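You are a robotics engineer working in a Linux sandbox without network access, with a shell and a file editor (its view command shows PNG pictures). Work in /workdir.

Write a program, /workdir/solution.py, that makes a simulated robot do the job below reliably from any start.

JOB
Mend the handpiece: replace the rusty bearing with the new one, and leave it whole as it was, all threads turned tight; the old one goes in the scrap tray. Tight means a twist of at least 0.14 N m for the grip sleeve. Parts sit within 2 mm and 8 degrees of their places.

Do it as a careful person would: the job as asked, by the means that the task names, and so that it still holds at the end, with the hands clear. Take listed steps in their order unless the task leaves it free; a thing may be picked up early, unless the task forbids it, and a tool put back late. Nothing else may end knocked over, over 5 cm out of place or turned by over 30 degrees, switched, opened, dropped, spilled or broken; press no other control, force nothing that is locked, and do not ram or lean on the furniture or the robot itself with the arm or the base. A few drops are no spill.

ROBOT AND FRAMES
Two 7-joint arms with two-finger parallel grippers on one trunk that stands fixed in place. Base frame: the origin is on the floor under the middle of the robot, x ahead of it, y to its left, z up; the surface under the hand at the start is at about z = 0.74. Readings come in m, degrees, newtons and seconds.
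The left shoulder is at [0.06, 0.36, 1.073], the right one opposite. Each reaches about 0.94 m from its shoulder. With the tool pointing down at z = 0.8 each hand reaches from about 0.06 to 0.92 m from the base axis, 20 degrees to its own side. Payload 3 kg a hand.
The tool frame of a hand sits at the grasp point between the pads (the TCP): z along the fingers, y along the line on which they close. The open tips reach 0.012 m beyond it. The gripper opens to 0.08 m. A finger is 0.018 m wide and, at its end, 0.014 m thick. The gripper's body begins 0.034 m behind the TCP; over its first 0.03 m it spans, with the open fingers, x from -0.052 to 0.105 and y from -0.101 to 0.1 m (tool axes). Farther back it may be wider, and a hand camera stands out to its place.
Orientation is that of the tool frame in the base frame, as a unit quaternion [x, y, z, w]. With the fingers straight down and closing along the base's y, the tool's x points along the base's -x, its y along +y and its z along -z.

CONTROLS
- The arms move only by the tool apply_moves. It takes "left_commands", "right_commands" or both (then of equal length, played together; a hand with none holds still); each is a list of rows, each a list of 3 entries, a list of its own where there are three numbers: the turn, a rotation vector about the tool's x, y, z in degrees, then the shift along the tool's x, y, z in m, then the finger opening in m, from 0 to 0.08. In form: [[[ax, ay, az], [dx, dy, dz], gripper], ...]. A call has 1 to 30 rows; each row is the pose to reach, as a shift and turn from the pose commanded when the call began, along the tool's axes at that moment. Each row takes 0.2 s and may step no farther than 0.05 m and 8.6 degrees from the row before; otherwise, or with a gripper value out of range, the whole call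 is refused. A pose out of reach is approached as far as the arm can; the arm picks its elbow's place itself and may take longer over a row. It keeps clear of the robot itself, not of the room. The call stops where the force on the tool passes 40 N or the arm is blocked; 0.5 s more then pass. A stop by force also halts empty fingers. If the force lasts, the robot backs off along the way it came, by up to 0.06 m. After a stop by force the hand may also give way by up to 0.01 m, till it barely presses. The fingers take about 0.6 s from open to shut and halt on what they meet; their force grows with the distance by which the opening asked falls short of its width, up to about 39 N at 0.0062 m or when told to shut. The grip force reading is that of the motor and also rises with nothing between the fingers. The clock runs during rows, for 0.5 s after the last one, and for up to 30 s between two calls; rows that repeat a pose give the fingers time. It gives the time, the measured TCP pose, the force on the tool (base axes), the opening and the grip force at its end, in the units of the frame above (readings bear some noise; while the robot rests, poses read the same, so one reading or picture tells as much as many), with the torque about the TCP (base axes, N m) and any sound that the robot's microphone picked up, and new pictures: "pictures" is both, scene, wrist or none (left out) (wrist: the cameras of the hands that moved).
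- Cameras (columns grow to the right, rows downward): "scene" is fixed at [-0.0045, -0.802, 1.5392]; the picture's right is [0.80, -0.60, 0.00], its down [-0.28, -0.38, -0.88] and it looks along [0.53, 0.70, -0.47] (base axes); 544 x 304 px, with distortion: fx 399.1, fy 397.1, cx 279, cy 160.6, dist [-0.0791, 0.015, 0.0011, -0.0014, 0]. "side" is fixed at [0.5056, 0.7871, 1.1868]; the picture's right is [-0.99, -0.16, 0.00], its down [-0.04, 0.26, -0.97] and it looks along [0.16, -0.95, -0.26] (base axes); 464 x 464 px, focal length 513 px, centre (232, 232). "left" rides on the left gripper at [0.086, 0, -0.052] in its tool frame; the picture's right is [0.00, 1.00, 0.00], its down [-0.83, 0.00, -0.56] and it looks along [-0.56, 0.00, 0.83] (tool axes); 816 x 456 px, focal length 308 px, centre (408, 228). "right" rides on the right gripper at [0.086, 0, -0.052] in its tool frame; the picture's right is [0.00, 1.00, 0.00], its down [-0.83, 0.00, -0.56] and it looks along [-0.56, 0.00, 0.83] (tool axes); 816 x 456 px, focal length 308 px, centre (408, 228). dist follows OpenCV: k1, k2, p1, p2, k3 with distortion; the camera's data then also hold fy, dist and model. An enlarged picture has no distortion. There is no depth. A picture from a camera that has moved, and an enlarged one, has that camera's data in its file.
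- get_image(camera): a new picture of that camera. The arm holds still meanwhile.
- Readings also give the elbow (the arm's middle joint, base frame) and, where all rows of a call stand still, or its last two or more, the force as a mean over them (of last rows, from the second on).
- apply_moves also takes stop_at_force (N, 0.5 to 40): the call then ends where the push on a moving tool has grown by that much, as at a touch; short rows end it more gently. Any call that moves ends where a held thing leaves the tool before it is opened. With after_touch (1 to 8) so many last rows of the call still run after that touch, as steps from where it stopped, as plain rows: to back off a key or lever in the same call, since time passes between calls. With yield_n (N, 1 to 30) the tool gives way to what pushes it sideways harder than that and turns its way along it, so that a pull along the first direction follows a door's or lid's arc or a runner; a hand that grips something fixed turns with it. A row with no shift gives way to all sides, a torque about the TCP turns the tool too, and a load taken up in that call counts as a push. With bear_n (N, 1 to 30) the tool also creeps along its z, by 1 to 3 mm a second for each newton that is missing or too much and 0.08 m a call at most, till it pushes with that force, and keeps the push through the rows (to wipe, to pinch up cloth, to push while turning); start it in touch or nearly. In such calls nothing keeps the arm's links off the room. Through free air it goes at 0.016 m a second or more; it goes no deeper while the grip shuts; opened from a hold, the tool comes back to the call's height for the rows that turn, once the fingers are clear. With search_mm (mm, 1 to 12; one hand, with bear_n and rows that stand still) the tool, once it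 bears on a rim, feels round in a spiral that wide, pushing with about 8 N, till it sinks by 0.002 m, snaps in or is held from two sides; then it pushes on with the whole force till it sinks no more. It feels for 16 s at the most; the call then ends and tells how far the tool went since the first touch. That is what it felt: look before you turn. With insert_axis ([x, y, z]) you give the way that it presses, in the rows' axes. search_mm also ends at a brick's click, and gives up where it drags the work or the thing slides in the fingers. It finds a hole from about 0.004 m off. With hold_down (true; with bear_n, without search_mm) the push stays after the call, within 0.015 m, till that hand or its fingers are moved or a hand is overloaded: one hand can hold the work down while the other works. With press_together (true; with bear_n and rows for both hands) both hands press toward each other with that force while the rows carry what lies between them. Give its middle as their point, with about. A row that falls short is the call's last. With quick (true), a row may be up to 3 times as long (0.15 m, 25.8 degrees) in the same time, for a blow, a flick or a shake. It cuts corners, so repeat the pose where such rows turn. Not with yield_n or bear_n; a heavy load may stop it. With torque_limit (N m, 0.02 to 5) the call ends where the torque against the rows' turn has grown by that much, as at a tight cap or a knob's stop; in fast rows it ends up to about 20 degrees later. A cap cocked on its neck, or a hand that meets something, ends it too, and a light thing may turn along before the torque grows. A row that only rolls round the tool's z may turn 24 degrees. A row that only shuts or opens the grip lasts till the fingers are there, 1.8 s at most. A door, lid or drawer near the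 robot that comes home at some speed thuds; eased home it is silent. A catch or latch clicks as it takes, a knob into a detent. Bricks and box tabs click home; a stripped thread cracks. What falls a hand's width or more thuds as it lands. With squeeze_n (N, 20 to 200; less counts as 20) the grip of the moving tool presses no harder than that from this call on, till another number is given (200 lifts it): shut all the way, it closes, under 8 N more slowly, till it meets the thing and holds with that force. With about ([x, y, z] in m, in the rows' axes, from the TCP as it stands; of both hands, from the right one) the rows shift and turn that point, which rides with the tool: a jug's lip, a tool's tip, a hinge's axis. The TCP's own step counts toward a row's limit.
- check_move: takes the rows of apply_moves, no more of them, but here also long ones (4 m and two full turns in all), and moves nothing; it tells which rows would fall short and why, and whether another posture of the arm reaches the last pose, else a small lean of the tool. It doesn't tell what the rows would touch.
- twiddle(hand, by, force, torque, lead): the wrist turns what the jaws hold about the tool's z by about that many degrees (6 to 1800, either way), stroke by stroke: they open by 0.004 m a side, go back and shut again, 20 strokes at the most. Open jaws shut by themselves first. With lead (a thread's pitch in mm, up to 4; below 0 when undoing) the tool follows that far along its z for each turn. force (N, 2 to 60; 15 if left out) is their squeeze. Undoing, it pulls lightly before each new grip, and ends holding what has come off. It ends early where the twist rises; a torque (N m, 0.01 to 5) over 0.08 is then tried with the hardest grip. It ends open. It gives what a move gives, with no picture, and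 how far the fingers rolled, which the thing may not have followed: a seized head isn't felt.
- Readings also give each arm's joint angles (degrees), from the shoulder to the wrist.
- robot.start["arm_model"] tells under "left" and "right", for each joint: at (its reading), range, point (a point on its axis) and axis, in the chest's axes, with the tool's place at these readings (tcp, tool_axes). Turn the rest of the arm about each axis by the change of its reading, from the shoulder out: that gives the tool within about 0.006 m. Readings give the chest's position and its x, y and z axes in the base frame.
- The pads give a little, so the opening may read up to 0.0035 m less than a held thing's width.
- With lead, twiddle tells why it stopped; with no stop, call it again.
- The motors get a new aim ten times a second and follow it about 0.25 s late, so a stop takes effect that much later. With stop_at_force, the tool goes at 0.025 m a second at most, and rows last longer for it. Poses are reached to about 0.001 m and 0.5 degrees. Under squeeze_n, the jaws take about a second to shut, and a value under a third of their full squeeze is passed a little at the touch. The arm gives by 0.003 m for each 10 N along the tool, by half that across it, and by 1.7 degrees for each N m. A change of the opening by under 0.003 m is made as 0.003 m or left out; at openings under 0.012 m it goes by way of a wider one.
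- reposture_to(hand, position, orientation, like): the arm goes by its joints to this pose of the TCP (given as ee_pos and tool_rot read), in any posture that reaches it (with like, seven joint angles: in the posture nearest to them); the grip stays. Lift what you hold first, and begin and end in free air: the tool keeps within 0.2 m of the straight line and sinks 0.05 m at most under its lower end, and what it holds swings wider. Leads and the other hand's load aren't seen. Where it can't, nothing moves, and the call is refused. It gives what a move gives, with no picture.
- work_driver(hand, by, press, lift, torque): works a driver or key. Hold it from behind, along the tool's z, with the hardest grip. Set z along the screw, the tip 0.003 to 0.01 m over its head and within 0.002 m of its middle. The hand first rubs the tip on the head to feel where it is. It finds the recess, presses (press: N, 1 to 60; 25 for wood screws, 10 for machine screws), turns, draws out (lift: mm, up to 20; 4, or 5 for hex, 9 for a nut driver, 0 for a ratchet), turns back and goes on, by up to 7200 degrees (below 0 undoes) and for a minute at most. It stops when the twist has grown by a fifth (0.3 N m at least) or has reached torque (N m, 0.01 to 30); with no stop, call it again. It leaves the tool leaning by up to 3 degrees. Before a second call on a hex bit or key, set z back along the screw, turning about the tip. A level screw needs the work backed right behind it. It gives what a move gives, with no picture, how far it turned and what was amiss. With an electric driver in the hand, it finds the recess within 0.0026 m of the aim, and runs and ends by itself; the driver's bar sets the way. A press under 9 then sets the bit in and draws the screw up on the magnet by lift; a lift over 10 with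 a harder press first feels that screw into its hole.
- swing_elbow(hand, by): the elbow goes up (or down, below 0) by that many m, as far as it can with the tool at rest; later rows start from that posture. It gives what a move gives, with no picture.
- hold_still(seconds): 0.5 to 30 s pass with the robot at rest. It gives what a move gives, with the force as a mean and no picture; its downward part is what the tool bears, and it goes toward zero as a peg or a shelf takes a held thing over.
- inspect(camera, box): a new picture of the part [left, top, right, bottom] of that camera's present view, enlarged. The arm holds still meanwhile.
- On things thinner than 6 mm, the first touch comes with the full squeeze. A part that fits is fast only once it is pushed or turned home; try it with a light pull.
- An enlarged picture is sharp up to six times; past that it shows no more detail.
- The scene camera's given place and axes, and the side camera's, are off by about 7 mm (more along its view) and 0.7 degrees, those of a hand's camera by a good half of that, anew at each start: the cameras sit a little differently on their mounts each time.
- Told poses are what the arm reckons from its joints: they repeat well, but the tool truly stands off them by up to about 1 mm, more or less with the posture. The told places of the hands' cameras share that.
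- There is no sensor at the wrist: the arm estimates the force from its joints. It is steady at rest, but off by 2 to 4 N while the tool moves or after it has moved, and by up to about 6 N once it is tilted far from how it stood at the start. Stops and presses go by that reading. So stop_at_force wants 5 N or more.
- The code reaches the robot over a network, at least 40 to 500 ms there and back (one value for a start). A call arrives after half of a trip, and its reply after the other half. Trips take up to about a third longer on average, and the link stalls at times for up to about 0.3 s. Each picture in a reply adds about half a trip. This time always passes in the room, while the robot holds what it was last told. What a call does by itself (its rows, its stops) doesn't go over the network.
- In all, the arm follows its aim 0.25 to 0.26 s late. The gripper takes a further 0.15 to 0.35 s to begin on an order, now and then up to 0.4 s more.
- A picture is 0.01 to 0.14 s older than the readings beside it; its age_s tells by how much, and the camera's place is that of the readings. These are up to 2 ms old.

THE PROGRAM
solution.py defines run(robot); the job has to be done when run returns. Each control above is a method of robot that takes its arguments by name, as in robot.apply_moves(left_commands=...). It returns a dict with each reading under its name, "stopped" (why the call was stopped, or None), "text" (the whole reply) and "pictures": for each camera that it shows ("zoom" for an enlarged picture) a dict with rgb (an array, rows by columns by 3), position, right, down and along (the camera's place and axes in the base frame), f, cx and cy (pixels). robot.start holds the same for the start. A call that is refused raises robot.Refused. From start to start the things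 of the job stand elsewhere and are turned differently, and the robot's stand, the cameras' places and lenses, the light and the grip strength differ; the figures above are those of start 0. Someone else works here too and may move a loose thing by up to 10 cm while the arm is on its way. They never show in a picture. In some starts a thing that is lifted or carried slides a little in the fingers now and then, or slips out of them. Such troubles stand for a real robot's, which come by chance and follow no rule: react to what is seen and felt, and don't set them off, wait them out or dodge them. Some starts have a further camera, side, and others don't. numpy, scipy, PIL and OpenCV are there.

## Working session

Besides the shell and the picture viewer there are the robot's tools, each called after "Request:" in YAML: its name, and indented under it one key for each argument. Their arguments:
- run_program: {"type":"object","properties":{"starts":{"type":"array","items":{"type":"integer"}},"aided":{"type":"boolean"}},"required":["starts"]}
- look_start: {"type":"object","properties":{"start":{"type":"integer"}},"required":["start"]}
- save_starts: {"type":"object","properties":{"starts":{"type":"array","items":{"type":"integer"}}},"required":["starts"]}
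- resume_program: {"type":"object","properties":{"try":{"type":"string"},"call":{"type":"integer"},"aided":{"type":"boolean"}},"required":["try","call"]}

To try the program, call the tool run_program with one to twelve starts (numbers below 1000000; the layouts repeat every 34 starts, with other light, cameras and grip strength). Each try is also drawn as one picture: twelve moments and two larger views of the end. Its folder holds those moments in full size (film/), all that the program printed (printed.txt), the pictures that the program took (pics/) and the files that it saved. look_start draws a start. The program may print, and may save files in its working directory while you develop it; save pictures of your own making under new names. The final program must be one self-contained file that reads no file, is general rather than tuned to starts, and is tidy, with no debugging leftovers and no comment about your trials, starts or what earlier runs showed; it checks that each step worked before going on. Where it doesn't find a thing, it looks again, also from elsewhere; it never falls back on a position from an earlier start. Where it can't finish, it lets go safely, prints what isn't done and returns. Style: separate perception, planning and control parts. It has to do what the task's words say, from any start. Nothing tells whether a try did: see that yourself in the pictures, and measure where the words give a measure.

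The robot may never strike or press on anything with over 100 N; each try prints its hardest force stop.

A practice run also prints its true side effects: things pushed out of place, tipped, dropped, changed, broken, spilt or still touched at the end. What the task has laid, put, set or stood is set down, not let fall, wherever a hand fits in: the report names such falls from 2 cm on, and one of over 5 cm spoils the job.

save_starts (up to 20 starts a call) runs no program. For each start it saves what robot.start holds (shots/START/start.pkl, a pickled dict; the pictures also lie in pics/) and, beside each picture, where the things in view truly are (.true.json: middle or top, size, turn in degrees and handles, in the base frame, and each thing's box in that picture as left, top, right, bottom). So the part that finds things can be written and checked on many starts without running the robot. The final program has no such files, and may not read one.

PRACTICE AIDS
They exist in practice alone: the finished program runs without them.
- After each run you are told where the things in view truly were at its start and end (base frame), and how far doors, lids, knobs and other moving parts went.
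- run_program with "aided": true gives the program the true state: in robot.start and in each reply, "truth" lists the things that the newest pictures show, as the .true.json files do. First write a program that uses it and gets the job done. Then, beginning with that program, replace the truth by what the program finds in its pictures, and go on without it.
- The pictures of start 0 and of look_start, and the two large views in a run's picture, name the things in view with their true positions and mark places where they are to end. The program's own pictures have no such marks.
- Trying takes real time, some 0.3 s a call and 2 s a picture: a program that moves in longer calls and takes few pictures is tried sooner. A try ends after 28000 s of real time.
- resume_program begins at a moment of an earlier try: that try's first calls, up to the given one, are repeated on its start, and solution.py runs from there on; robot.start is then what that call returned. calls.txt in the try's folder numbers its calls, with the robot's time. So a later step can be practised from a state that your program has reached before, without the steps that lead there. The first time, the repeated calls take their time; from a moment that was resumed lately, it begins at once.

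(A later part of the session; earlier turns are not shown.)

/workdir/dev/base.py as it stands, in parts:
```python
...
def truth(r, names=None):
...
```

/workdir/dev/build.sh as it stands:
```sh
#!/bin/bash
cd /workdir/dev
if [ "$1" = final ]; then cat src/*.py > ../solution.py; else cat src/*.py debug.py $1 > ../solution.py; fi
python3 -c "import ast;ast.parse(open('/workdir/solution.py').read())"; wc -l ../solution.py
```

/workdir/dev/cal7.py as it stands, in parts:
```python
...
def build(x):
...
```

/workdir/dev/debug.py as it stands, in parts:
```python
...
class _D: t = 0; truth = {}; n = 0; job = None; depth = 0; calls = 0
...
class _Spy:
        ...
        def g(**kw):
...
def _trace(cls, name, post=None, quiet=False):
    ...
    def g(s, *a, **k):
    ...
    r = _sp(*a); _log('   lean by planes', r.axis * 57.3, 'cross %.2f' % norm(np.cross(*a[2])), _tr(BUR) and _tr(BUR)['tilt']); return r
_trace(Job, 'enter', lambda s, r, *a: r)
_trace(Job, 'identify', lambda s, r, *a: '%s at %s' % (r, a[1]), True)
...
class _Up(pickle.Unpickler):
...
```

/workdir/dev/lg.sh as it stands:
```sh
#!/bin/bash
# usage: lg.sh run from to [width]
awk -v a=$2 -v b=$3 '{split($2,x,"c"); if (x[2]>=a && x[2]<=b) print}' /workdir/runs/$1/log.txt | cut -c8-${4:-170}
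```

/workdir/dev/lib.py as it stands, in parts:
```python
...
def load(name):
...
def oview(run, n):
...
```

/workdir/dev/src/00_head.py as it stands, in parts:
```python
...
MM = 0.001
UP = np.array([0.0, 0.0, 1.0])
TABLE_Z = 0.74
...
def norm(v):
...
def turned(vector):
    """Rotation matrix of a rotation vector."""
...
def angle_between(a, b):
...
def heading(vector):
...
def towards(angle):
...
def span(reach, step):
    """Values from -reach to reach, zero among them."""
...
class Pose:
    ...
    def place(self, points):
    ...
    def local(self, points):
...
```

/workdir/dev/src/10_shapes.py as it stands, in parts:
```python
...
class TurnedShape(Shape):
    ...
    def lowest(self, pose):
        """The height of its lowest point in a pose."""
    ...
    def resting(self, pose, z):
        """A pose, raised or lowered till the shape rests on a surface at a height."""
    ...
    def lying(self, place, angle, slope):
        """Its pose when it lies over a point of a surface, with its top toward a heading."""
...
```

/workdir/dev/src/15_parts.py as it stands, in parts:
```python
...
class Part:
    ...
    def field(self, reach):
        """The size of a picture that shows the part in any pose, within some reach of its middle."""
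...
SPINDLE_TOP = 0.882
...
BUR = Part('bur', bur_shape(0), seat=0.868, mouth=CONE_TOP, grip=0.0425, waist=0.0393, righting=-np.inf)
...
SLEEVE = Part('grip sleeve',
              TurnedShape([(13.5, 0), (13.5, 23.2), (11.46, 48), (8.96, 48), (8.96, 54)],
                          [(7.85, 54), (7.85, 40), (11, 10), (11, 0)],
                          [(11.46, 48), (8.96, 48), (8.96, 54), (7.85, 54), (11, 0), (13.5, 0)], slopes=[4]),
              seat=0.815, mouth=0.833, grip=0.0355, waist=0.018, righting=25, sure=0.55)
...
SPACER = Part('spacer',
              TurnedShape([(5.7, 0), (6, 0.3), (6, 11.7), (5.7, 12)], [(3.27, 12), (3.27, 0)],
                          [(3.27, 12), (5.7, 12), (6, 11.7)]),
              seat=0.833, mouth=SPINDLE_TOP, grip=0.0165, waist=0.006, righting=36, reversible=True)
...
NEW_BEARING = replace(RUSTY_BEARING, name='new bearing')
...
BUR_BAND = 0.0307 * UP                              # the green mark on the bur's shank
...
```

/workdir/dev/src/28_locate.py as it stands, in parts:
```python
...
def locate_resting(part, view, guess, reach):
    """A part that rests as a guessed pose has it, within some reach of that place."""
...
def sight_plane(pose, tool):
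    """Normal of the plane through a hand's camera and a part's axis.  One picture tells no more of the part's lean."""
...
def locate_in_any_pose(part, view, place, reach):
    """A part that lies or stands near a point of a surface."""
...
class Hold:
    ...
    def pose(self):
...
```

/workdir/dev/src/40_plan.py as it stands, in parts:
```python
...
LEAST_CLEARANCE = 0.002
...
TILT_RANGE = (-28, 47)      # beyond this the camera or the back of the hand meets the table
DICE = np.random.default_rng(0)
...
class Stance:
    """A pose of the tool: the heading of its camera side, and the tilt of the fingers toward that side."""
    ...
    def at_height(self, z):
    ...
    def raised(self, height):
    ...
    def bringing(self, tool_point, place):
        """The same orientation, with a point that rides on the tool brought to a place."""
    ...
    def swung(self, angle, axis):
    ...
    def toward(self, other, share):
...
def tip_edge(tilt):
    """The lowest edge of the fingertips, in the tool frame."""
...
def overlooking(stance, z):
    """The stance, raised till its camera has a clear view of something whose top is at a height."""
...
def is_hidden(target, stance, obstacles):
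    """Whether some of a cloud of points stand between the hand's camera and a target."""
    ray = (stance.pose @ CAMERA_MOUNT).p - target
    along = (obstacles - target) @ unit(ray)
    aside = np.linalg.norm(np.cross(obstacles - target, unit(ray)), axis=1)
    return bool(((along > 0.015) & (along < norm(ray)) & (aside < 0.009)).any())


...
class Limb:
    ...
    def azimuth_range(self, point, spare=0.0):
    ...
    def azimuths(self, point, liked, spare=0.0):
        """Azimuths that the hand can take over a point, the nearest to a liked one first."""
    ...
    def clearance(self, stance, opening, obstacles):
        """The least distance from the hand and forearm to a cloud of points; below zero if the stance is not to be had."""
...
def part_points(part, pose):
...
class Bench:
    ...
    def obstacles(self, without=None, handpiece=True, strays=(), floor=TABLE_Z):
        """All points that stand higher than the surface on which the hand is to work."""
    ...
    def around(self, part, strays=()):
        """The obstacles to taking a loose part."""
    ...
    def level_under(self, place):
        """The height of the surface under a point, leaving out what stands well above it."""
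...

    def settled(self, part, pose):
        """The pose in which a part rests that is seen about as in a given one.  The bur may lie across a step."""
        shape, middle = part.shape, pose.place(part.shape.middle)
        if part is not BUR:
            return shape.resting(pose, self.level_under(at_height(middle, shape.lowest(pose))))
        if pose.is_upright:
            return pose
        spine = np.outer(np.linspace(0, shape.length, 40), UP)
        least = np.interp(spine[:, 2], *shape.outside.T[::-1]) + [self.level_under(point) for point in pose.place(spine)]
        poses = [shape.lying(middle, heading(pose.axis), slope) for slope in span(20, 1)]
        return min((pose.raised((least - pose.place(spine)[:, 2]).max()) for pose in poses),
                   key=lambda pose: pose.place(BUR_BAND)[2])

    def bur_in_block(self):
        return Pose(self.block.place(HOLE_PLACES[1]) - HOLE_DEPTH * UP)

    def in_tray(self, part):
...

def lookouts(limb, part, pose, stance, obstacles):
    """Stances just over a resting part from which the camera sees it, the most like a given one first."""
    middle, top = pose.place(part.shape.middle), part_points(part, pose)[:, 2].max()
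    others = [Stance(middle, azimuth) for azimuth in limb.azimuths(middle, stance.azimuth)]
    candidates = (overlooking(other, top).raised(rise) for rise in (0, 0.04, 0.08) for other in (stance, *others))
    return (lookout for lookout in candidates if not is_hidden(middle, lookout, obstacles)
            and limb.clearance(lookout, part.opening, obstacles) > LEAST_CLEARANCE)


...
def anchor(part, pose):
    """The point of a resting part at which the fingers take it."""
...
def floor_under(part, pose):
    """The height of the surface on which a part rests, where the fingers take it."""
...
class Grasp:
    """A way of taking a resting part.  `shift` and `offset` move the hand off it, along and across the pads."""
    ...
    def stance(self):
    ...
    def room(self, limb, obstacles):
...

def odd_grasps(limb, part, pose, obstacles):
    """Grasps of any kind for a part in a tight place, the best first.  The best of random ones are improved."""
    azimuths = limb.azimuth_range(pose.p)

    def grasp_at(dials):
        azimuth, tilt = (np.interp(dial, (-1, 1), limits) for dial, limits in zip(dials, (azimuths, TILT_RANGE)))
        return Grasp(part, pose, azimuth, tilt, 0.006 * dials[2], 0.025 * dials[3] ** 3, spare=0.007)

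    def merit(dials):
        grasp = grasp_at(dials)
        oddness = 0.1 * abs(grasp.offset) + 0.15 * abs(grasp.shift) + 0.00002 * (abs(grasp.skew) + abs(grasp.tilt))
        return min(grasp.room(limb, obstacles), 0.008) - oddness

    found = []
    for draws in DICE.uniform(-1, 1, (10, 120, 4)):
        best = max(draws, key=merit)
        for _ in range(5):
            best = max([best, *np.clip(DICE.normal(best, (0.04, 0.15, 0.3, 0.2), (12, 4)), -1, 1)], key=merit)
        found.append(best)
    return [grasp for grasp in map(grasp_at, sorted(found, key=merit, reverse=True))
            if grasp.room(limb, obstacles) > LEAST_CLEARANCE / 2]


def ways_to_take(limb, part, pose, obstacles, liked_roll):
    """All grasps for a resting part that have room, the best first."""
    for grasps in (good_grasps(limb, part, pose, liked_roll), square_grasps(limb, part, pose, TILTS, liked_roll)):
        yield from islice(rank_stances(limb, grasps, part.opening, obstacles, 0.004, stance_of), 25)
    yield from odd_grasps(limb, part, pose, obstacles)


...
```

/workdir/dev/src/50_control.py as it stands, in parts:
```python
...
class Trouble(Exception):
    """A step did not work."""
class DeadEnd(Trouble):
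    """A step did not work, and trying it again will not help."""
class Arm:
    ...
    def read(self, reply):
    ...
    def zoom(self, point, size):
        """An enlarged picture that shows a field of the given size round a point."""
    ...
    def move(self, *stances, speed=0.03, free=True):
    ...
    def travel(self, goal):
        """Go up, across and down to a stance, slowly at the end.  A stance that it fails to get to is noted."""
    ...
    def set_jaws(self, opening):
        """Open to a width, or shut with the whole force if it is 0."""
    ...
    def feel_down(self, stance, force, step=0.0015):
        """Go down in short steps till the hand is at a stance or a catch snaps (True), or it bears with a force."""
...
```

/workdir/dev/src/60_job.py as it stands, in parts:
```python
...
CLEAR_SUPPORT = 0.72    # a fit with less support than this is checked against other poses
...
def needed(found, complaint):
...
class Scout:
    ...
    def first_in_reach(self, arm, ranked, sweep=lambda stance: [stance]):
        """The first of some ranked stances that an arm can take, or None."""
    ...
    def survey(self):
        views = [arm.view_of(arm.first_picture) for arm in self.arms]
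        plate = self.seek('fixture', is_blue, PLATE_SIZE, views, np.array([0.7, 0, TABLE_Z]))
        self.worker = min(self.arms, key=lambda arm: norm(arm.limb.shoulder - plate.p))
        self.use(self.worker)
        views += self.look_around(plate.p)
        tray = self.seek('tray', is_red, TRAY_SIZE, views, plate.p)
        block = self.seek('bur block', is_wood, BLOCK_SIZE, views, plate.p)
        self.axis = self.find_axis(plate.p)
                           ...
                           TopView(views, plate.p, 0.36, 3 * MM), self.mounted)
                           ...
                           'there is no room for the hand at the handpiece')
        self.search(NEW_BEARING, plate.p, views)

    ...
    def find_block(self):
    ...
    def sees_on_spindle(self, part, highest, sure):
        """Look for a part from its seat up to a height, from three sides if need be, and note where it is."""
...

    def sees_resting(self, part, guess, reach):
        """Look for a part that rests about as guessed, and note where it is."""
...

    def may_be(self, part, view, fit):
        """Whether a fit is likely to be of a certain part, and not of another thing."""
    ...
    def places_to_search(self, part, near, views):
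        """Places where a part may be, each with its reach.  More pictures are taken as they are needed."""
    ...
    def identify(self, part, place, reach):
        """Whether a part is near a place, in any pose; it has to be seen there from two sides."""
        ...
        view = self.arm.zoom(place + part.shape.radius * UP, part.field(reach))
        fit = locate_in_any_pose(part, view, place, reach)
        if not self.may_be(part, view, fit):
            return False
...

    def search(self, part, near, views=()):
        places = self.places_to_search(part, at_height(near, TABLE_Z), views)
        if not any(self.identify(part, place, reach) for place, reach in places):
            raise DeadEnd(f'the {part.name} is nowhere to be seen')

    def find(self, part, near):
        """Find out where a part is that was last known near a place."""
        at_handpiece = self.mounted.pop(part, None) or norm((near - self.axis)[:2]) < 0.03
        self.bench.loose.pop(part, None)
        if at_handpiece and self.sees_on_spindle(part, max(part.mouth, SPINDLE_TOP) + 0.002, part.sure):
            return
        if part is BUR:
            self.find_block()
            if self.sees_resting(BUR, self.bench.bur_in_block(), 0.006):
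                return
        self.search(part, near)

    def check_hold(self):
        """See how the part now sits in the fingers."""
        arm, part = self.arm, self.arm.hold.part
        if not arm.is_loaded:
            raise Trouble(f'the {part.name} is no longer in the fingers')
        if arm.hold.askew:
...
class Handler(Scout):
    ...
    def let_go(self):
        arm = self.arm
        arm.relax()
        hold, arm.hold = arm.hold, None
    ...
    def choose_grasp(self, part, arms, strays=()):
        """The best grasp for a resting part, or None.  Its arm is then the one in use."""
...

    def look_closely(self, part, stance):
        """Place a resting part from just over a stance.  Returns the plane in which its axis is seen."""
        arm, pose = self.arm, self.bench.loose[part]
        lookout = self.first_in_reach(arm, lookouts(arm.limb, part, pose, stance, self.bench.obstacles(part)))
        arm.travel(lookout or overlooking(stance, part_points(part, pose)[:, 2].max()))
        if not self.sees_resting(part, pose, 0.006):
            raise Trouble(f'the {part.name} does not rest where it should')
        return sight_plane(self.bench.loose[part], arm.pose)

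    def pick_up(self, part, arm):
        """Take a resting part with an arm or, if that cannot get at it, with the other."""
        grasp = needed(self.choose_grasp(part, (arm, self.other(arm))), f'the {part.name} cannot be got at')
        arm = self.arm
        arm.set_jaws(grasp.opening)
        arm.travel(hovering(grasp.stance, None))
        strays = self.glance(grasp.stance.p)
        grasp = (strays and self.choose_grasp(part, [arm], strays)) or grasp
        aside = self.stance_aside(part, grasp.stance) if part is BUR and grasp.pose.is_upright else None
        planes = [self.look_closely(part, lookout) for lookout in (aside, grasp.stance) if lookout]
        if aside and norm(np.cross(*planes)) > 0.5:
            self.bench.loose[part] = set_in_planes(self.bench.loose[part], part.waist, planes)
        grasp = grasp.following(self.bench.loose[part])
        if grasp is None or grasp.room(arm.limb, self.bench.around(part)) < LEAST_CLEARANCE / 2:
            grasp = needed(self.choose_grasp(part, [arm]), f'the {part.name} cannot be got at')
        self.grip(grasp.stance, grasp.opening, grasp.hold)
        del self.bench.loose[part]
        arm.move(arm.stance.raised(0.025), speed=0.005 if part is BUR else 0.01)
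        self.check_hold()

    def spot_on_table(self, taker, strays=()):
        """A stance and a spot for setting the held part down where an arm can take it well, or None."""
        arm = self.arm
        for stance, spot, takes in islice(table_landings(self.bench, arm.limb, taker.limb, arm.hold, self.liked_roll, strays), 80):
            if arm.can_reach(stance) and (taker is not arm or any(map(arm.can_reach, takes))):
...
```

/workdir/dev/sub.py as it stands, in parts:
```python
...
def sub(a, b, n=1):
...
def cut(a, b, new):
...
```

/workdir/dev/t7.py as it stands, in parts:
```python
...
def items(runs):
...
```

View /workdir/v/a.jpg

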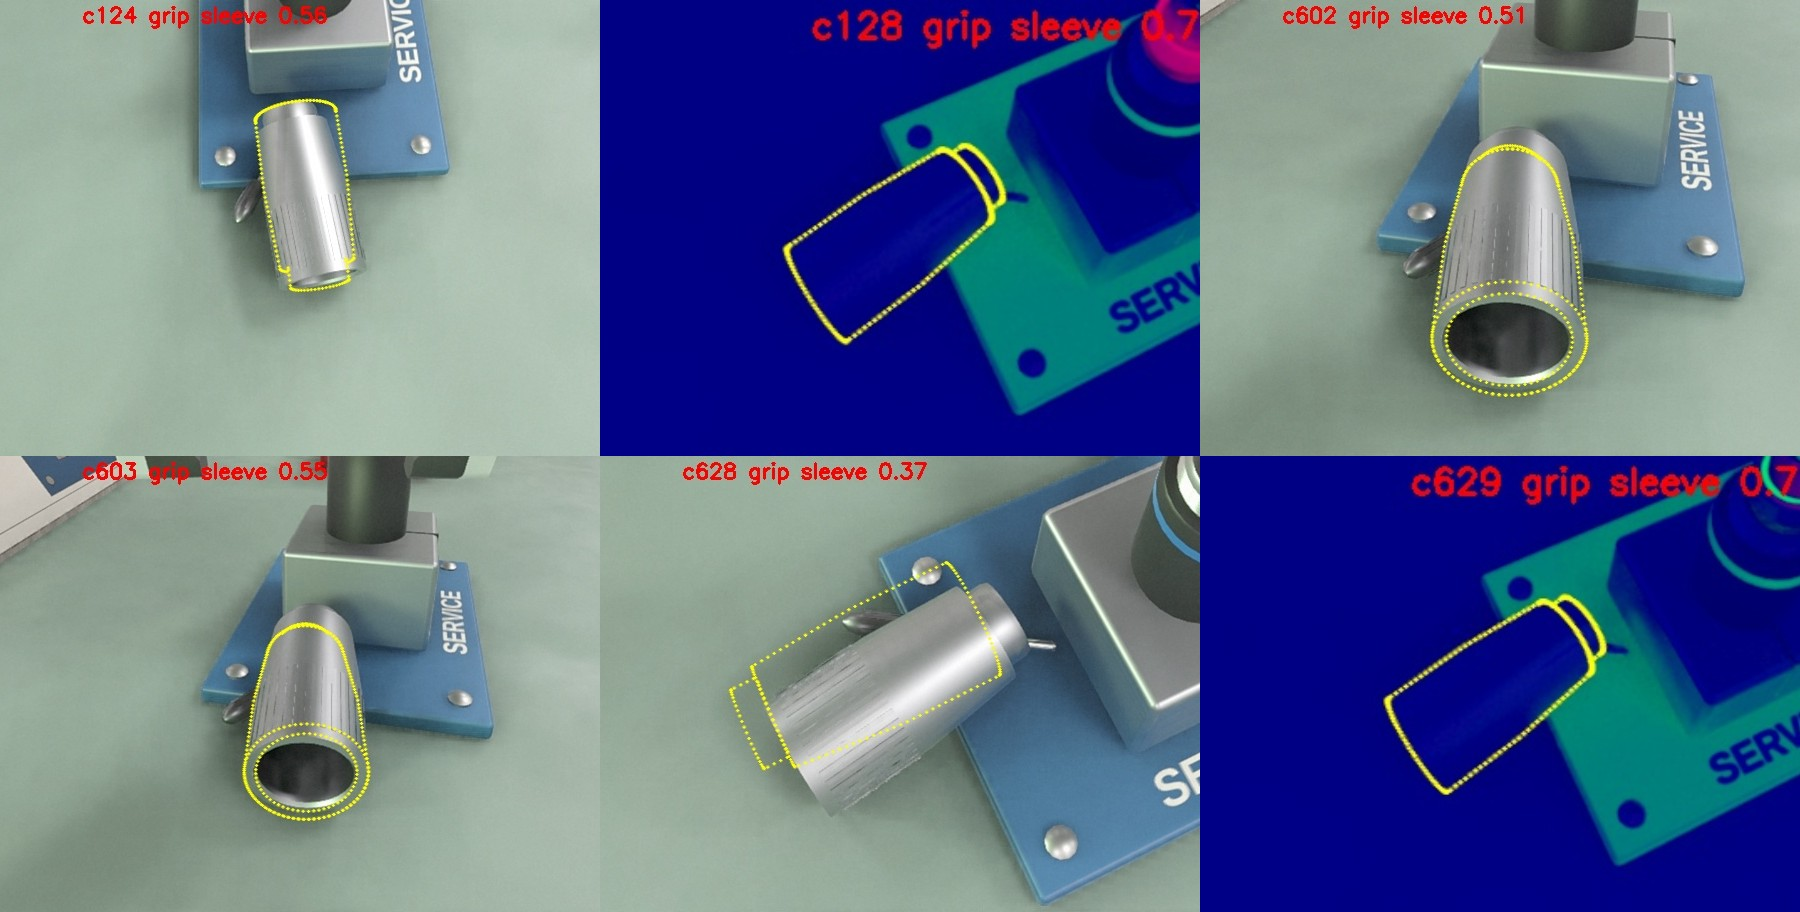

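```bash
cd /workdir && dev/lg.sh 038_start70 705 726 170 | grep -v "check:" | head -24; dev/lg.sh 038_start73 392 424 170 | grep -v "check:" | head -24;  dev/lg.sh 038_start73 160 186 170 | grep -v "check:" | head -14; ls runs/038_start70/s0*.pkl runs/038_start73/s0*.pkl | tr '\n' ' '; cat dev/x1.py
```

```text
c706     spot_on_table  az 151 tilt -5 p [0.587  0.1304 0.7529]
c707     ! ['heard: thud, thud, thud']
c707   TEST DROP bur row 13/23 [0.7167 0.2171 0.9593]
c708 > recover bur
c708  > release 
c711  > find bur
c715      fit o126 bur sup 0.24 seen 1.00 at [0.8194 0.3207 0.745 ] lean 4.0 err [31.1 18.6 27.3] tilt 87
c715   > search bur
c718       strays o127 ['[0.787 0.303] 44x7']
c721        fit o128 bur sup 0.75 seen 1.00 at [0.7855 0.2775 0.7412] lean 86.7 err [-0.5  0.9  0.7] tilt 87
c721        stands_out 0.58
c724        fit o129 bur sup 0.69 seen 1.00 at [0.7893 0.2785 0.7412] lean 86.7 err [3.  1.8 0.7] tilt 87
c725        fit o130 bur sup 0.74 seen 1.00 at [0.7867 0.2787 0.7415] lean 87.2 err [0.6 2.1 0.7] tilt 87
c725      identify bur True at [0.7866 0.303  0.74  ]
c725 > fit bur
c725  > pick_up bur
c725     choose_grasp bur None
c725   TROUBLE in pick_up : the bur cannot be got at
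c725 > recover bur
c725  > release 
c726  > find bur
c392     spot_on_table  az 164 tilt -27 p [0.5768 0.0465 0.7557]
c393     ! ['heard: thud, thud']
c393   TEST DROP spacer row 8/8 [0.5762 0.0465 0.9468]
c394     ! ['heard: thud']
c394 > recover spacer
c394  > release 
c397  > find spacer
c397   > search spacer
c400       strays o094 ['[0.622 0.138] 23x17']
c403        fit o095 spacer sup 0.53 seen 1.00 at [0.6243 0.1409 0.7461] lean 91.2 err [-254.8 -144.5   -0. ] tilt 90
c403        fit o096 spacer sup 0.39 seen 1.00 at [0.6307 0.139  0.74  ] lean 0.0 err [-253.3 -143.     0. ] tilt 90
c403        stands_out 0.38
c403      identify spacer False at [0.6222 0.1377 0.74  ]
c403    > look_around 
c415       strays o097 ['[0.622 0.137] 22x17', '[0.884 0.278] 25x9']
c418        fit o098 spacer sup 0.50 seen 1.00 at [0.6307 0.1474 0.746 ] lean 90.2 err [-247.3 -134.6   -0. ] tilt 90
c418        fit o099 spacer sup 0.34 seen 1.00 at [0.6301 0.1389 0.74  ] lean 0.0 err [-253.9 -143.1   -0. ] tilt 90
c418        stands_out 0.30
c418      identify spacer False at [0.6222 0.1373 0.74  ]
c421        fit o100 spacer sup 0.90 seen 1.00 at [0.8769 0.2824 0.746 ] lean 90.2 err [-1.1  0.8 -0. ] tilt 90
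c421        fit o101 spacer sup 0.43 seen 1.00 at [0.8828 0.2833 0.74  ] lean 0.0 err [-1.2  1.3 -0. ] tilt 90
c421        stands_out 1.00
c424        fit o102 spacer sup 0.90 seen 1.00 at [0.8788 0.2817 0.7459] lean 89.6 err [ 0.8  0.3 -0. ] tilt 90
c424      identify spacer True at [0.8838 0.2782 0.74  ]
c161     spot_on_table  az 146 tilt -0 p [0.5972 0.0602 0.754 ]
c162     ! ['heard: thud']
c162   TEST DROP spring row 7/9 [0.6518 0.0778 0.9468]
c163 > recover spring
c163  > release 
c166  > find spring
c166   > search spring
c168       strays o034 ['[0.679 0.087] 14x9', '[0.623 0.138] 23x17']
c171        fit o035 spring sup 0.42 seen 1.00 at [0.6744 0.0862 0.7459] lean 89.8 err [-0.   1.   0.9] tilt 0
c171        fit o036 spring sup 0.90 seen 1.00 at [0.6786 0.0875 0.74  ] lean 0.0 err [-0.4  0.5 -0.1] tilt 0
c171        stands_out 0.97
c174        fit o037 spring sup 0.84 seen 1.00 at [0.6796 0.0877 0.74  ] lean 0.0 err [ 0.6  0.7 -0.1] tilt 0
c174      identify spring True at [0.6789 0.0874 0.74  ]
c174 > lay_aside spring
runs/038_start70/s0030.pkl runs/038_start70/s0066.pkl runs/038_start70/s0092.pkl runs/038_start70/s0120.pkl runs/038_start70/s0139.pkl runs/038_start70/s0149.pkl runs/038_start70/s0175.pkl runs/038_start70/s0200.pkl runs/038_start70/s0244.pkl runs/038_start70/s0258.pkl runs/038_start70/s0311.pkl runs/038_start70/s0347.pkl runs/038_start70/s0381.pkl runs/038_start70/s0394.pkl runs/038_start70/s0449.pkl runs/038_start70/s0474.pkl runs/038_start70/s0548.pkl runs/038_start70/s0607.pkl runs/038_start70/s0647.pkl runs/038_start70/s0668.pkl runs/038_start70/s0708.pkl runs/038_start70/s0725.pkl runs/038_start70/s0740.pkl runs/038_start70/s0755.pkl runs/038_start70/s0769.pkl runs/038_start70/s0784.pkl runs/038_start73/s0030.pkl runs/038_start73/s0069.pkl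 runs/038_start73/s0095.pkl runs/038_start73/s0110.pkl runs/038_start73/s0122.pkl runs/038_start73/s0150.pkl runs/038_start73/s0163.pkl runs/038_start73/s0174.pkl runs/038_start73/s0187.pkl runs/038_start73/s0202.pkl runs/038_start73/s0248.pkl runs/038_start73/s0293.pkl runs/038_start73/s0394.pkl runs/038_start73/s0424.pkl runs/038_start73/s0434.pkl runs/038_start73/s0443.pkl runs/038_start73/s0455.pkl runs/038_start73/s0464.pkl runs/038_start73/s0474.pkl _DROPS += [('stow_bur','bur',0.90,np.array([-.05,.10,0]),-40), ('set_down','nose cone',0.86,np.array([-.14,.10,0]),-50), ('set_down','grip sleeve',0.88,np.array([-.14,-.0,0]),-45),
           ('set_down','spring',0.86,np.array([-.08,.2,0]),-50), ('set_down','spacer',0.86,np.array([-.22,.05,0]),-50)]
```

```bash
cd /workdir && cp -r dev/src dev/src_v3 && cat dev/sub.py && cat > /tmp/e1.py <<'EOF'
exec(open('/workdir/dev/sub.py').read())
sub('''    return bool(((along > 0.015) & (along < norm(ray)) & (aside < 0.009)).any())''',
    '''    return bool(((along < norm(ray)) & (aside < np.minimum(0.6 * along, 0.009))).any())''')
cut('''    def settled(self, part, pose):''', '''    def bur_in_block(self):''', '''    def settled(self, part, pose):
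        """The pose in which a part rests that is seen about as in a given one.  A long one may lie across a step."""
        shape, middle = part.shape, pose.place(part.shape.middle)
        if part is BUR and pose.is_upright:
            return pose
        if pose.is_upright or part not in (BUR, SLEEVE):
            return shape.resting(pose, self.level_under(at_height(middle, shape.lowest(pose))))
        spine = np.outer(np.linspace(0, shape.length, 40), UP)
        radii = np.interp(spine[:, 2], *shape.outside.T[::-1])
        least = radii + [self.level_under(point) for point in pose.place(spine) - np.outer(radii, UP)]
        poses = [shape.lying(middle, heading(pose.axis), slope) for slope in span(20, 1)]
        balance = BUR_BAND if part is BUR else shape.middle
        return min((pose.raised((least - pose.place(spine)[:, 2]).max()) for pose in poses),
                   key=lambda pose: pose.place(balance)[2])

''')
cut('''    def sees_resting(self, part, guess, reach):''', '''    def may_be(''', '''    def grounded(self, part, view, fit):
        """A fit, made anew if the part cannot rest at the height that it took for granted."""
        settled = self.bench.settled(part, fit.pose)
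        if norm(anchor(part, settled) - anchor(part, fit.pose)) > 0.0015:
            return locate_resting(part, view, settled, 0.008)
        return fit

    def sees_resting(self, part, guess, reach):
        """Look for a part that rests about as guessed, and note where it is."""
        middle = guess.place(part.shape.middle)
        view = self.arm.zoom(middle, part.field(reach))
        fit = self.grounded(part, view, locate_resting(part, view, guess, reach))
        if fit.support < CLEAR_SUPPORT and not (part is BUR and guess.is_upright):
            view = self.arm.zoom(middle, part.field(0.018))
            level = self.bench.level_under(at_height(middle, part.shape.lowest(guess)))
            other = self.grounded(part, view, locate_in_any_pose(part, view, at_height(middle, level), 0.018))
            if other.support > fit.support + 0.08 and self.may_be(part, view, other):
                fit = other
        if fit.support > part.sure:
            self.bench.loose[part] = self.bench.settled(part, fit.pose)
        return fit.support > part.sure

''')
sub('''        fit = locate_in_any_pose(part, view, place, reach)
        if not self.may_be''', '''        fit = self.grounded(part, view, locate_in_any_pose(part, view, place, reach))
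        if not self.may_be''')
EOF
python3 /tmp/e1.py && cat > dev/snap.py <<'EOF'
import os; os.makedirs('/tmp/w', exist_ok=True); os.chdir('/tmp/w')
__file__ = '/workdir/dev/lib.py'
exec(open('/workdir/dev/lib.py').read())
_keep = locate_shape, stands_out, find_strays
exec(open('/workdir/dev/debug.py').read())
locate_shape, stands_out, find_strays = _keep
_D.spy = None
def snap(run, n): return _Up(open('/workdir/runs/%s/s%04d.pkl' % (run, n), 'rb')).load()[0]
EOF
cat > /tmp/t1.py <<'EOF'
exec(open('/workdir/dev/snap.py').read())
run='038_start74'; job=snap(run,594)
for n in (25,29,30,117,118,123,128,132,133,137,138):
    v=oview(run,n); t=[t for k,t in v.truth.items() if k.startswith('grip')][0]
    f=locate_in_any_pose(SLEEVE,v,np.array([.699,.14,.74]),.018); g=job.grounded(SLEEVE,v,f); s=job.bench.settled(SLEEVE,g.pose)
    print(n,'%.2f -> %.2f'%(f.support,g.support),(g.pose.place(SLEEVE.shape.middle)-t['centre'])*1e3,'lean %.0f head %.0f'%(angle_between(g.pose.axis,UP),heading(g.pose.axis)),'settled lean %.0f'%angle_between(s.axis,UP), (s.place(SLEEVE.shape.middle)-t['centre'])*1e3)
EOF
python3 /tmp/t1.py
```

```text
import glob
def _file(a):
    fs=[p for p in sorted(glob.glob('/workdir/dev/src/*.py'))+['/workdir/dev/debug.py'] if a in open(p).read()]
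    assert fs, ('missing', a)
    return fs[0]
def sub(a, b, n=1):
    p=_file(a); s=open(p).read(); assert n==0 or s.count(a)==n, (p,a,s.count(a)); open(p,'w').write(s.replace(a,b))
def cut(a, b, new):
    p=_file(a); s=open(p).read(); assert s.count(a)==1,(p,a,s.count(a)); i=s.index(a); j=s.index(b,i+1) if b else len(s); open(p,'w').write(s[:i]+new+s[j:])
25 0.69 -> 0.60 [ 4.9573  1.4583 -1.2902] lean 103 head 103 settled lean 103 [ 4.9573  1.4583 -0.836 ]
29 0.68 -> 0.80 [ 0.4158  0.5854 -0.4936] lean 83 head -81 settled lean 84 [ 0.4158  0.5854 -0.6777]
30 0.68 -> 0.54 [ 0.834   6.4875 -1.5378] lean 100 head 99 settled lean 101 [ 0.834   6.4875 -1.5383]
117 0.53 -> 0.35 [  3.184  -12.419    1.2316] lean 94 head -80 settled lean 94 [  3.184  -12.419    1.2307]
118 0.55 -> 0.68 [ 0.0997  1.0949 -0.2303] lean 83 head -81 settled lean 84 [ 0.0997  1.0949 -0.6777]
123 0.57 -> 0.56 [ 0.4761  1.4727 -0.8355] lean 103 head 92 settled lean 103 [ 0.4761  1.4727 -0.836 ]
128 0.62 -> 0.57 [ 0.0591  7.7413 -0.6059] lean 104 head 92 settled lean 101 [ 0.0591  7.7413 -1.6332]
132 0.59 -> 0.80 [ 0.3501  0.6937 -0.4932] lean 83 head -81 settled lean 84 [ 0.3501  0.6937 -0.6777]
133 0.68 -> 0.85 [ 0.3366  0.6943 -0.4929] lean 83 head -81 settled lean 84 [ 0.3366  0.6943 -0.6777]
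137 0.54 -> 0.38 [  4.3626 -17.7476   1.2313] lean 93 head -80 settled lean 94 [  4.3626 -17.7476   1.2307]
138 0.51 -> 0.57 [ 0.1419 -0.831  -0.6774] lean 84 head -80 settled lean 84 [ 0.1419 -0.831  -0.235 ]
```

```bash
cd /workdir && cat > /tmp/e1.py <<'EOF'
exec(open('/workdir/dev/sub.py').read())
cut('''    def grounded(self, part, view, fit):''', '''    def sees_resting(''', '''    def grounded(self, part, view, fit):
        """A fit, made anew with either end foremost if the part cannot rest at the height that it took for granted."""
        poses = [self.bench.settled(part, fit.pose.swung(turned(turn * UP), fit.pose.place(part.shape.middle)))
                 for turn in (0, 180)]
        if norm(anchor(part, poses[0]) - anchor(part, fit.pose)) < 0.0015:
            return fit
        return max((locate_resting(part, view, pose, 0.008) for pose in poses), key=lambda fit: fit.support)

''')
EOF
python3 /tmp/e1.py && python3 /tmp/t1.py
```

```text
25 0.69 -> 0.76 [ 0.2726 -0.2398 -1.1494] lean 84 head -80 settled lean 84 [ 0.2726 -0.2398 -0.4937]
29 0.68 -> 0.80 [ 0.4158  0.5854 -0.4936] lean 83 head -81 settled lean 84 [ 0.4158  0.5854 -0.6777]
30 0.68 -> 0.71 [ 1.0084  0.7551 -1.2305] lean 86 head -81 settled lean 84 [ 1.0084  0.7551 -0.6777]
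117 0.53 -> 0.42 [  6.7012 -17.3658   1.2062] lean 95 head 99 settled lean 94 [  6.7012 -17.3658   1.2307]
118 0.55 -> 0.68 [ 0.0997  1.0949 -0.2303] lean 83 head -81 settled lean 84 [ 0.0997  1.0949 -0.6777]
123 0.57 -> 0.74 [ 0.7406  0.2748 -0.6811] lean 84 head -84 settled lean 84 [ 0.7406  0.2748 -0.4937]
128 0.62 -> 0.71 [ 1.2585  0.3874 -0.495 ] lean 84 head -84 settled lean 84 [ 1.2585  0.3874 -0.4937]
132 0.59 -> 0.80 [ 0.3501  0.6937 -0.4932] lean 83 head -81 settled lean 84 [ 0.3501  0.6937 -0.6777]
133 0.68 -> 0.85 [ 0.3366  0.6943 -0.4929] lean 83 head -81 settled lean 84 [ 0.3366  0.6943 -0.6777]
137 0.54 -> 0.40 [  6.4367 -14.5989   1.2094] lean 95 head 100 settled lean 95 [  6.4367 -14.5989   1.2179]
138 0.51 -> 0.57 [ 0.1419 -0.831  -0.6774] lean 84 head -80 settled lean 84 [ 0.1419 -0.831  -0.235 ]
```

```bash
cd /workdir && cat > /tmp/t2.py <<'EOF'
exec(open('/workdir/dev/snap.py').read())
for run,n,part in (('038_start70',725,BUR),('038_start73',424,SPACER)):
    job=snap(run,n); b=job.bench; pose=b.loose[part]; limb=job.worker.limb
    print(run,'block',b.block.p,heading(b.block.R[:,0]),'part in block frame',b.block.local(pose.place(part.shape.middle)),'axis head',heading(pose.axis)-heading(b.block.R[:,0]),'dist',norm((pose.p-limb.shoulder)[:2]), 'az range',limb.azimuth_range(pose.p), 'tray', b.tray.p)
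    ob=b.around(part)
    for tilt in (0,-15,-28,15,28,41):
        print(tilt,[ '%d:%.0f'%(az,1e3*max(Grasp(part,pose,az,tilt,sh,of,0.007).room(limb,ob) for sh in (-.006,0,.006) for of in (-.004,0,.004))) for az in np.arange(*limb.azimuth_range(pose.p),20)])
EOF
python3 /tmp/t2.py; python3 ov.py 038_start70 w600 128 130 && cp v/a.jpg v/b.jpg && python3 ov.py 038_start73 w600 100 102 && python3 -c "
import cv2,numpy as np
cv2.imwrite('/workdir/v/a.jpg',np.vstack([cv2.imread('/workdir/v/b.jpg'),cv2.imread('/workdir/v/a.jpg')]))"
```

```text
038_start70 block [0.8202 0.3173 0.74  ] 89.99999999999999 part in block frame [-0.0145  0.0302  0.0024] axis head -1.8533606566170846 dist 0.7337309832361099 az range [-21.38091501523084, 278.6190849847692] tray [ 0.7852 -0.047   0.74  ]
0 ['-21:-1000', '-1:-1000', '18:-1000', '38:-8', '58:-8', '78:-7', '98:-7', '118:-8', '138:-8', '158:-1000', '178:-1000', '198:-1000', '218:-8', '238:-8', '258:-7']
-15 ['-21:-1000', '-1:-1000', '18:-1000', '38:-7', '58:-8', '78:-7', '98:-7', '118:-8', '138:-8', '158:-1000', '178:-1000', '198:-1000', '218:-8', '238:-8', '258:-7']
-28 ['-21:-1000', '-1:-1000', '18:-1000', '38:-1000', '58:-1000', '78:-1000', '98:-1000', '118:-1000', '138:-1000', '158:-1000', '178:-1000', '198:-1000', '218:-1000', '238:-1000', '258:-1000']
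15 ['-21:-1000', '-1:-1000', '18:-1000', '38:-8', '58:-8', '78:-7', '98:-7', '118:-8', '138:-8', '158:-1000', '178:-1000', '198:-1000', '218:-7', '238:-8', '258:-7']
28 ['-21:-1000', '-1:-1000', '18:-1000', '38:-6', '58:-7', '78:-6', '98:-6', '118:-7', '138:-1000', '158:-1000', '178:-1000', '198:-1000', '218:-1000', '238:-7', '258:-6']
41 ['-21:-1000', '-1:-1000', '18:-1000', '38:-7', '58:-6', '78:-6', '98:-12', '118:-1000', '138:-1000', '158:-1000', '178:-1000', '198:-1000', '218:-1000', '238:-1000', '258:-6']
038_start73 block [0.8706 0.3199 0.74  ] 90.18849155309356 part in block frame [-0.0376 -0.0141  0.006 ] axis head -84.2482235025848 dist 0.8226740527612992 az range [-20.460448293397377, 279.53955170660265] tray [ 0.8237 -0.0206  0.74  ]
0 ['-20:-1000', '0:-1000', '19:-1000', '39:-1000', '59:-1000', '79:-1000', '99:-1000', '119:-1000', '139:-1000', '159:-1000', '179:-1000', '199:-1000', '219:-1000', '239:-1000', '259:-1000']
-15 ['-20:-1000', '0:-1000', '19:-1000', '39:-1000', '59:-1000', '79:-1000', '99:-1000', '119:-1000', '139:-12', '159:-10', '179:-8', '199:-8', '219:-1000', '239:-1000', '259:-1000']
-28 ['-20:-1000', '0:-1000', '19:-1000', '39:-1000', '59:-1000', '79:-1000', '99:-1000', '119:-1000', '139:-1000', '159:-1000', '179:-1000', '199:-1000', '219:-1000', '239:-1000', '259:-1000']
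15 ['-20:-10', '0:-8', '19:-8', '39:-1000', '59:-1000', '79:-1000', '99:-1000', '119:-1000', '139:-1000', '159:-1000', '179:-1000', '199:-1000', '219:-1000', '239:-1000', '259:-1000']
28 ['-20:-11', '0:-7', '19:-7', '39:-7', '59:-1000', '79:-1000', '99:-1000', '119:-1000', '139:-1000', '159:-1000', '179:-1000', '199:-1000', '219:-1000', '239:-1000', '259:-1000']
41 ['-20:-10', '0:-6', '19:-7', '39:-7', '59:-1000', '79:-1000', '99:-1000', '119:-1000', '139:-1000', '159:-1000', '179:-1000', '199:-1000', '219:-1000', '239:-1000', '259:-1000']
```

View /workdir/v/a.jpg

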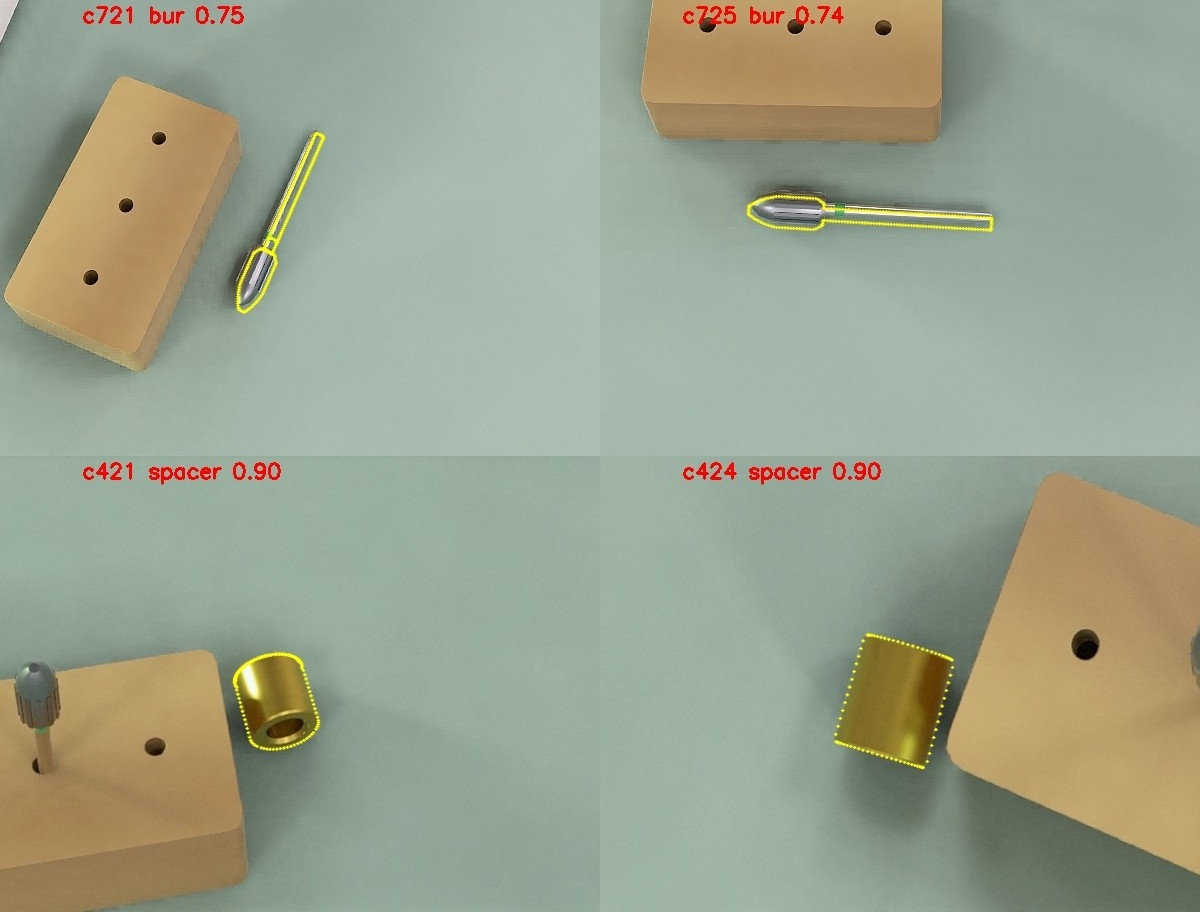

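```bash
cd /workdir && cat > /tmp/e1.py <<'EOF'
exec(open('/workdir/dev/sub.py').read())
cut('''def odd_grasps(limb, part, pose, obstacles):''', '''def ways_to_take(''', '''def best_dials(merit, spreads):
    """Good settings for some dials that run from -1 to 1, the best first.  The best of random ones are improved."""
    found = []
    for draws in DICE.uniform(-1, 1, (10, 120, len(spreads))):
        best = max(draws, key=merit)
        for _ in range(5):
            best = max([best, *np.clip(DICE.normal(best, spreads, (12, len(spreads))), -1, 1)], key=merit)
        found.append(best)
    return sorted(found, key=merit, reverse=True)


def dialled_angles(limb, place, dials):
    """The azimuth and the tilt of the hand that the first two dials stand for."""
    return [np.interp(dial, (-1, 1), limits) for dial, limits in zip(dials, (limb.azimuth_range(place), TILT_RANGE))]


def odd_grasps(limb, part, pose, obstacles):
    """Grasps of any kind for a part in a tight place, the best first."""
    def grasp_at(dials):
        return Grasp(part, pose, *dialled_angles(limb, pose.p, dials), 0.006 * dials[2], 0.025 * dials[3] ** 3, 0.007)

    def merit(dials):
        grasp = grasp_at(dials)
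        oddness = 0.1 * abs(grasp.offset) + 0.15 * abs(grasp.shift) + 0.00002 * (abs(grasp.skew) + abs(grasp.tilt))
        return min(grasp.room(limb, obstacles), 0.008) - oddness

    return [grasp for grasp in map(grasp_at, best_dials(merit, (0.04, 0.15, 0.3, 0.2)))
            if grasp.room(limb, obstacles) > LEAST_CLEARANCE / 2]


def nudges(limb, part, pose, obstacles):
    """Level strokes of the shut fingertips that push a resting part out into the open, the best first."""
    place, body = at_height(anchor(part, pose), floor_under(part, pose) + MM), part_points(part, pose)

    def stroke_at(dials):
        azimuth, tilt = dialled_angles(limb, place, dials)
        way, aside = towards(200 * dials[2]), 0.008 * dials[3] * towards(200 * dials[2] + 90)
        ends = ((body - place) @ way).min() - 0.02, 0.03 + 0.03 * dials[4]
        return [Stance(place, azimuth, tilt).bringing(tip_edge(tilt), place + aside + end * way) for end in ends]

    def merit(dials):
        start, end = stroke_at(dials)
        room = min(limb.clearance(start.toward(end, share), 0, obstacles) for share in np.linspace(0, 1, 5))
        track = place + np.outer(np.linspace(0, 0.045 + 0.03 * dials[4], 12), towards(200 * dials[2]))
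        gaps = cdist(track[:, :2], obstacles[:, :2]).min(1)
        blocked = max(0.0, min(gaps[0], part.shape.radius + 0.002) - gaps.min())
        return min(room, 0.004) - blocked - 0.1 * max(0.04 - gaps[-1], 0) - 0.0002 * dials[4]

    return [stroke_at(dials) for dials in best_dials(merit, (0.04, 0.15, 0.05, 0.3, 0.3)) if merit(dials) > 0]


''')
cut('''    def look_closely(self, part, stance):''', '''        arm = self.arm
        arm.set_jaws(grasp.opening)''', '''    def look_closely(self, part, stance):
        """Place a resting part from just over a stance, or from other sides.  Returns the plane of its axis as seen."""
        arm, pose = self.arm, self.bench.loose[part]
        for turn in (0, 80, -80):
            ranked = lookouts(arm.limb, part, pose, stance, turn, self.bench.obstacles(part))
            arm.travel(self.first_in_reach(arm, ranked) or overlooking(stance, part_points(part, pose)[:, 2].max()))
            if self.sees_resting(part, pose, 0.006):
                return sight_plane(self.bench.loose[part], arm.pose)
        raise Trouble(f'the {part.name} does not rest where it should')

    def nudge(self, part):
        """Push a resting part out into the open with the shut fingertips, if there is room for that."""
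        arm, pose = self.arm, self.bench.loose[part]
        stroke = self.first_in_reach(arm, nudges(arm.limb, part, pose, self.bench.around(part)), list)
        if stroke and not (part is BUR and pose.is_upright):
            arm.set_jaws(0.0)
            arm.travel(stroke[0].raised(0.025))
            if arm.feel_down(stroke[0], 3, 0.002):
                arm.move(stroke[1], speed=0.003, free=False)
            arm.move(arm.stance.raised(0.025), speed=0.005)
            arm.set_jaws(part.opening)

    def grasp_or_nudge(self, part, *arms):
        """The best grasp for a resting part.  If there is none, the part is pushed aside for the next attempt."""
        grasp = self.choose_grasp(part, arms)
        if grasp is None:
            self.nudge(part)
        return needed(grasp, f'the {part.name} cannot be got at')

    def pick_up(self, part, arm):
        """Take a resting part with an arm or, if that cannot get at it, with the other."""
        grasp = self.grasp_or_nudge(part, arm, self.other(arm))
''')
sub('''            grasp = needed(self.choose_grasp(part, [arm]), f'the {part.name} cannot be got at')''', '''            grasp = self.grasp_or_nudge(part, arm)''')
cut('''def lookouts(limb, part, pose, stance, obstacles):''', '''    return (lookout for''', '''def lookouts(limb, part, pose, stance, turn, obstacles):
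    """Stances just over a resting part from which the camera sees it, first those about a turn off a given one."""
    middle, top = pose.place(part.shape.middle), part_points(part, pose)[:, 2].max()
    stances = [stance] * (turn == 0) + [Stance(middle, azimuth) for azimuth in limb.azimuths(middle, stance.azimuth + turn)]
    candidates = (overlooking(other, top).raised(rise) for rise in (0, 0.04, 0.08) for other in stances)
''')
cut('''    def search(self, part, near, views=()):''', '''    def check_hold(self):''', '''    def search(self, part, near, views=()):
        """Whether a part is found on the table, in the tray, on the block or on the fixture."""
        places = self.places_to_search(part, at_height(near, TABLE_Z), views)
        return any(self.identify(part, place, reach) for place, reach in places)

    def find(self, part, near):
        """Find out where a part is that was last known near a place."""
        def on_spindle():
            return self.sees_on_spindle(part, max(part.mouth, SPINDLE_TOP) + 0.002, part.sure)

        at_handpiece = self.mounted.pop(part, None) or norm((near - self.axis)[:2]) < 0.03
        self.bench.loose.pop(part, None)
        if at_handpiece and on_spindle():
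            return
        if part is BUR:
            self.find_block()
            if self.sees_resting(BUR, self.bench.bur_in_block(), 0.006):
                return
        if not (self.search(part, near) or on_spindle()):
            raise DeadEnd(f'the {part.name} is nowhere to be seen')

''')
sub('''        self.search(NEW_BEARING, plate.p, views)''', '''        if not self.search(NEW_BEARING, plate.p, views):
            raise DeadEnd('the new bearing is nowhere to be seen')''')
sub("""_trace(Job, 'enter', lambda s, r, *a: r)""", """_trace(Job, 'enter', lambda s, r, *a: r); _trace(Job, 'nudge')""")
EOF
python3 /tmp/e1.py && python3 dev/undef.py; cat > /tmp/t2.py <<'EOF'
exec(open('/workdir/dev/snap.py').read())
import time
for run,n,part in (('038_start70',725,BUR),('038_start73',424,SPACER)):
    job=snap(run,n); b=job.bench; pose=b.loose[part]; limb=job.worker.limb; ob=b.around(part); t=time.time()
    print(run, b.block.local(anchor(part,pose)), len(ob))
    for s,e in nudges(limb,part,pose,ob): print('az %.0f tilt %.0f'%(s.azimuth,s.tilt), b.block.local(s.pose.place(tip_edge(s.tilt))), b.block.local(e.pose.place(tip_edge(s.tilt))), '%.1f'%(1e3*min(limb.clearance(s.toward(e,k),0,ob) for k in np.linspace(0,1,20))))
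    print(time.time()-t)
EOF
python3 /tmp/t2.py
```

```text
undefined []
unused []
unknown attrs []
long lines [562, 841, 954, 1926, 1980]
038_start70 [0.0003 0.0297 0.0032] 1466
az 183 tilt 4 [0.0312 0.0271 0.0012] [-0.0422  0.0535  0.0012] 4.7
az -1 tilt -7 [-0.0592  0.0272  0.0012] [0.0499 0.0467 0.0012] 6.0
az 204 tilt 7 [-0.0595  0.0326  0.0012] [0.052  0.0422 0.0012] 5.6
az 175 tilt 12 [-0.0591  0.0284  0.0012] [0.0531 0.0293 0.0012] 4.0
az -8 tilt -7 [0.0295 0.0375 0.0012] [-0.0574  0.0298  0.0012] 5.2
az 166 tilt 6 [-0.0591  0.0303  0.0012] [0.0522 0.0312 0.0012] 3.9
az 20 tilt -8 [-0.0589  0.0382  0.0012] [0.0604 0.0363 0.0012] 4.9
az 172 tilt 5 [0.0311 0.0286 0.0012] [-0.0125  0.0407  0.0012] 8.9
az 8 tilt 47 [0.0308 0.0342 0.0012] [0.0013 0.0377 0.0012] 5.4
8.7554030418396
038_start73 [-0.0376 -0.0141  0.006 ] 1460
5.2132041454315186
```

```bash
cd /workdir && grep -l resume dev/x*.py | head; ls runs/038_start75/s0*.pkl runs/038_start76/s0*.pkl runs/038_start74/s05*.pkl| xargs -n1 basename | tr '\n' ' '; cat > dev/res.sh <<'EOF'
#!/bin/bash
# usage: res.sh run call recovering(0/1) [only] : build a solution that resumes from a snapshot
printf "_D.resume='/workdir/runs/$1/s%04d.pkl'; _D.recovering=bool($3); _D.only=${4:-99}; _D.say=8\n" $2 > /workdir/dev/xr.py
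/workdir/dev/build.sh xr.py
EOF
chmod +x dev/res.sh; dev/res.sh 038_start70 725 1; tail -2 runs/038_start70/calls.txt; sed -n 724,727p runs/038_start70/calls.txt | cut -c1-100
```

```text
s0534.pkl s0594.pkl s0030.pkl s0067.pkl s0092.pkl s0122.pkl s0151.pkl s0164.pkl s0034.pkl s0049.pkl s0066.pkl s0095.pkl s0110.pkl s0134.pkl s0162.pkl s0176.pkl s0187.pkl s0212.pkl s0246.pkl s0266.pkl s0285.pkl s0304.pkl s0322.pkl s0341.pkl s0360.pkl 2480 ../solution.py
801 1483.3 s apply_moves
802 1484.7 s apply_moves
724 1371.0 s inspect
725 1371.5 s inspect
726 1374.7 s apply_moves
727 1377.1 s apply_moves
```

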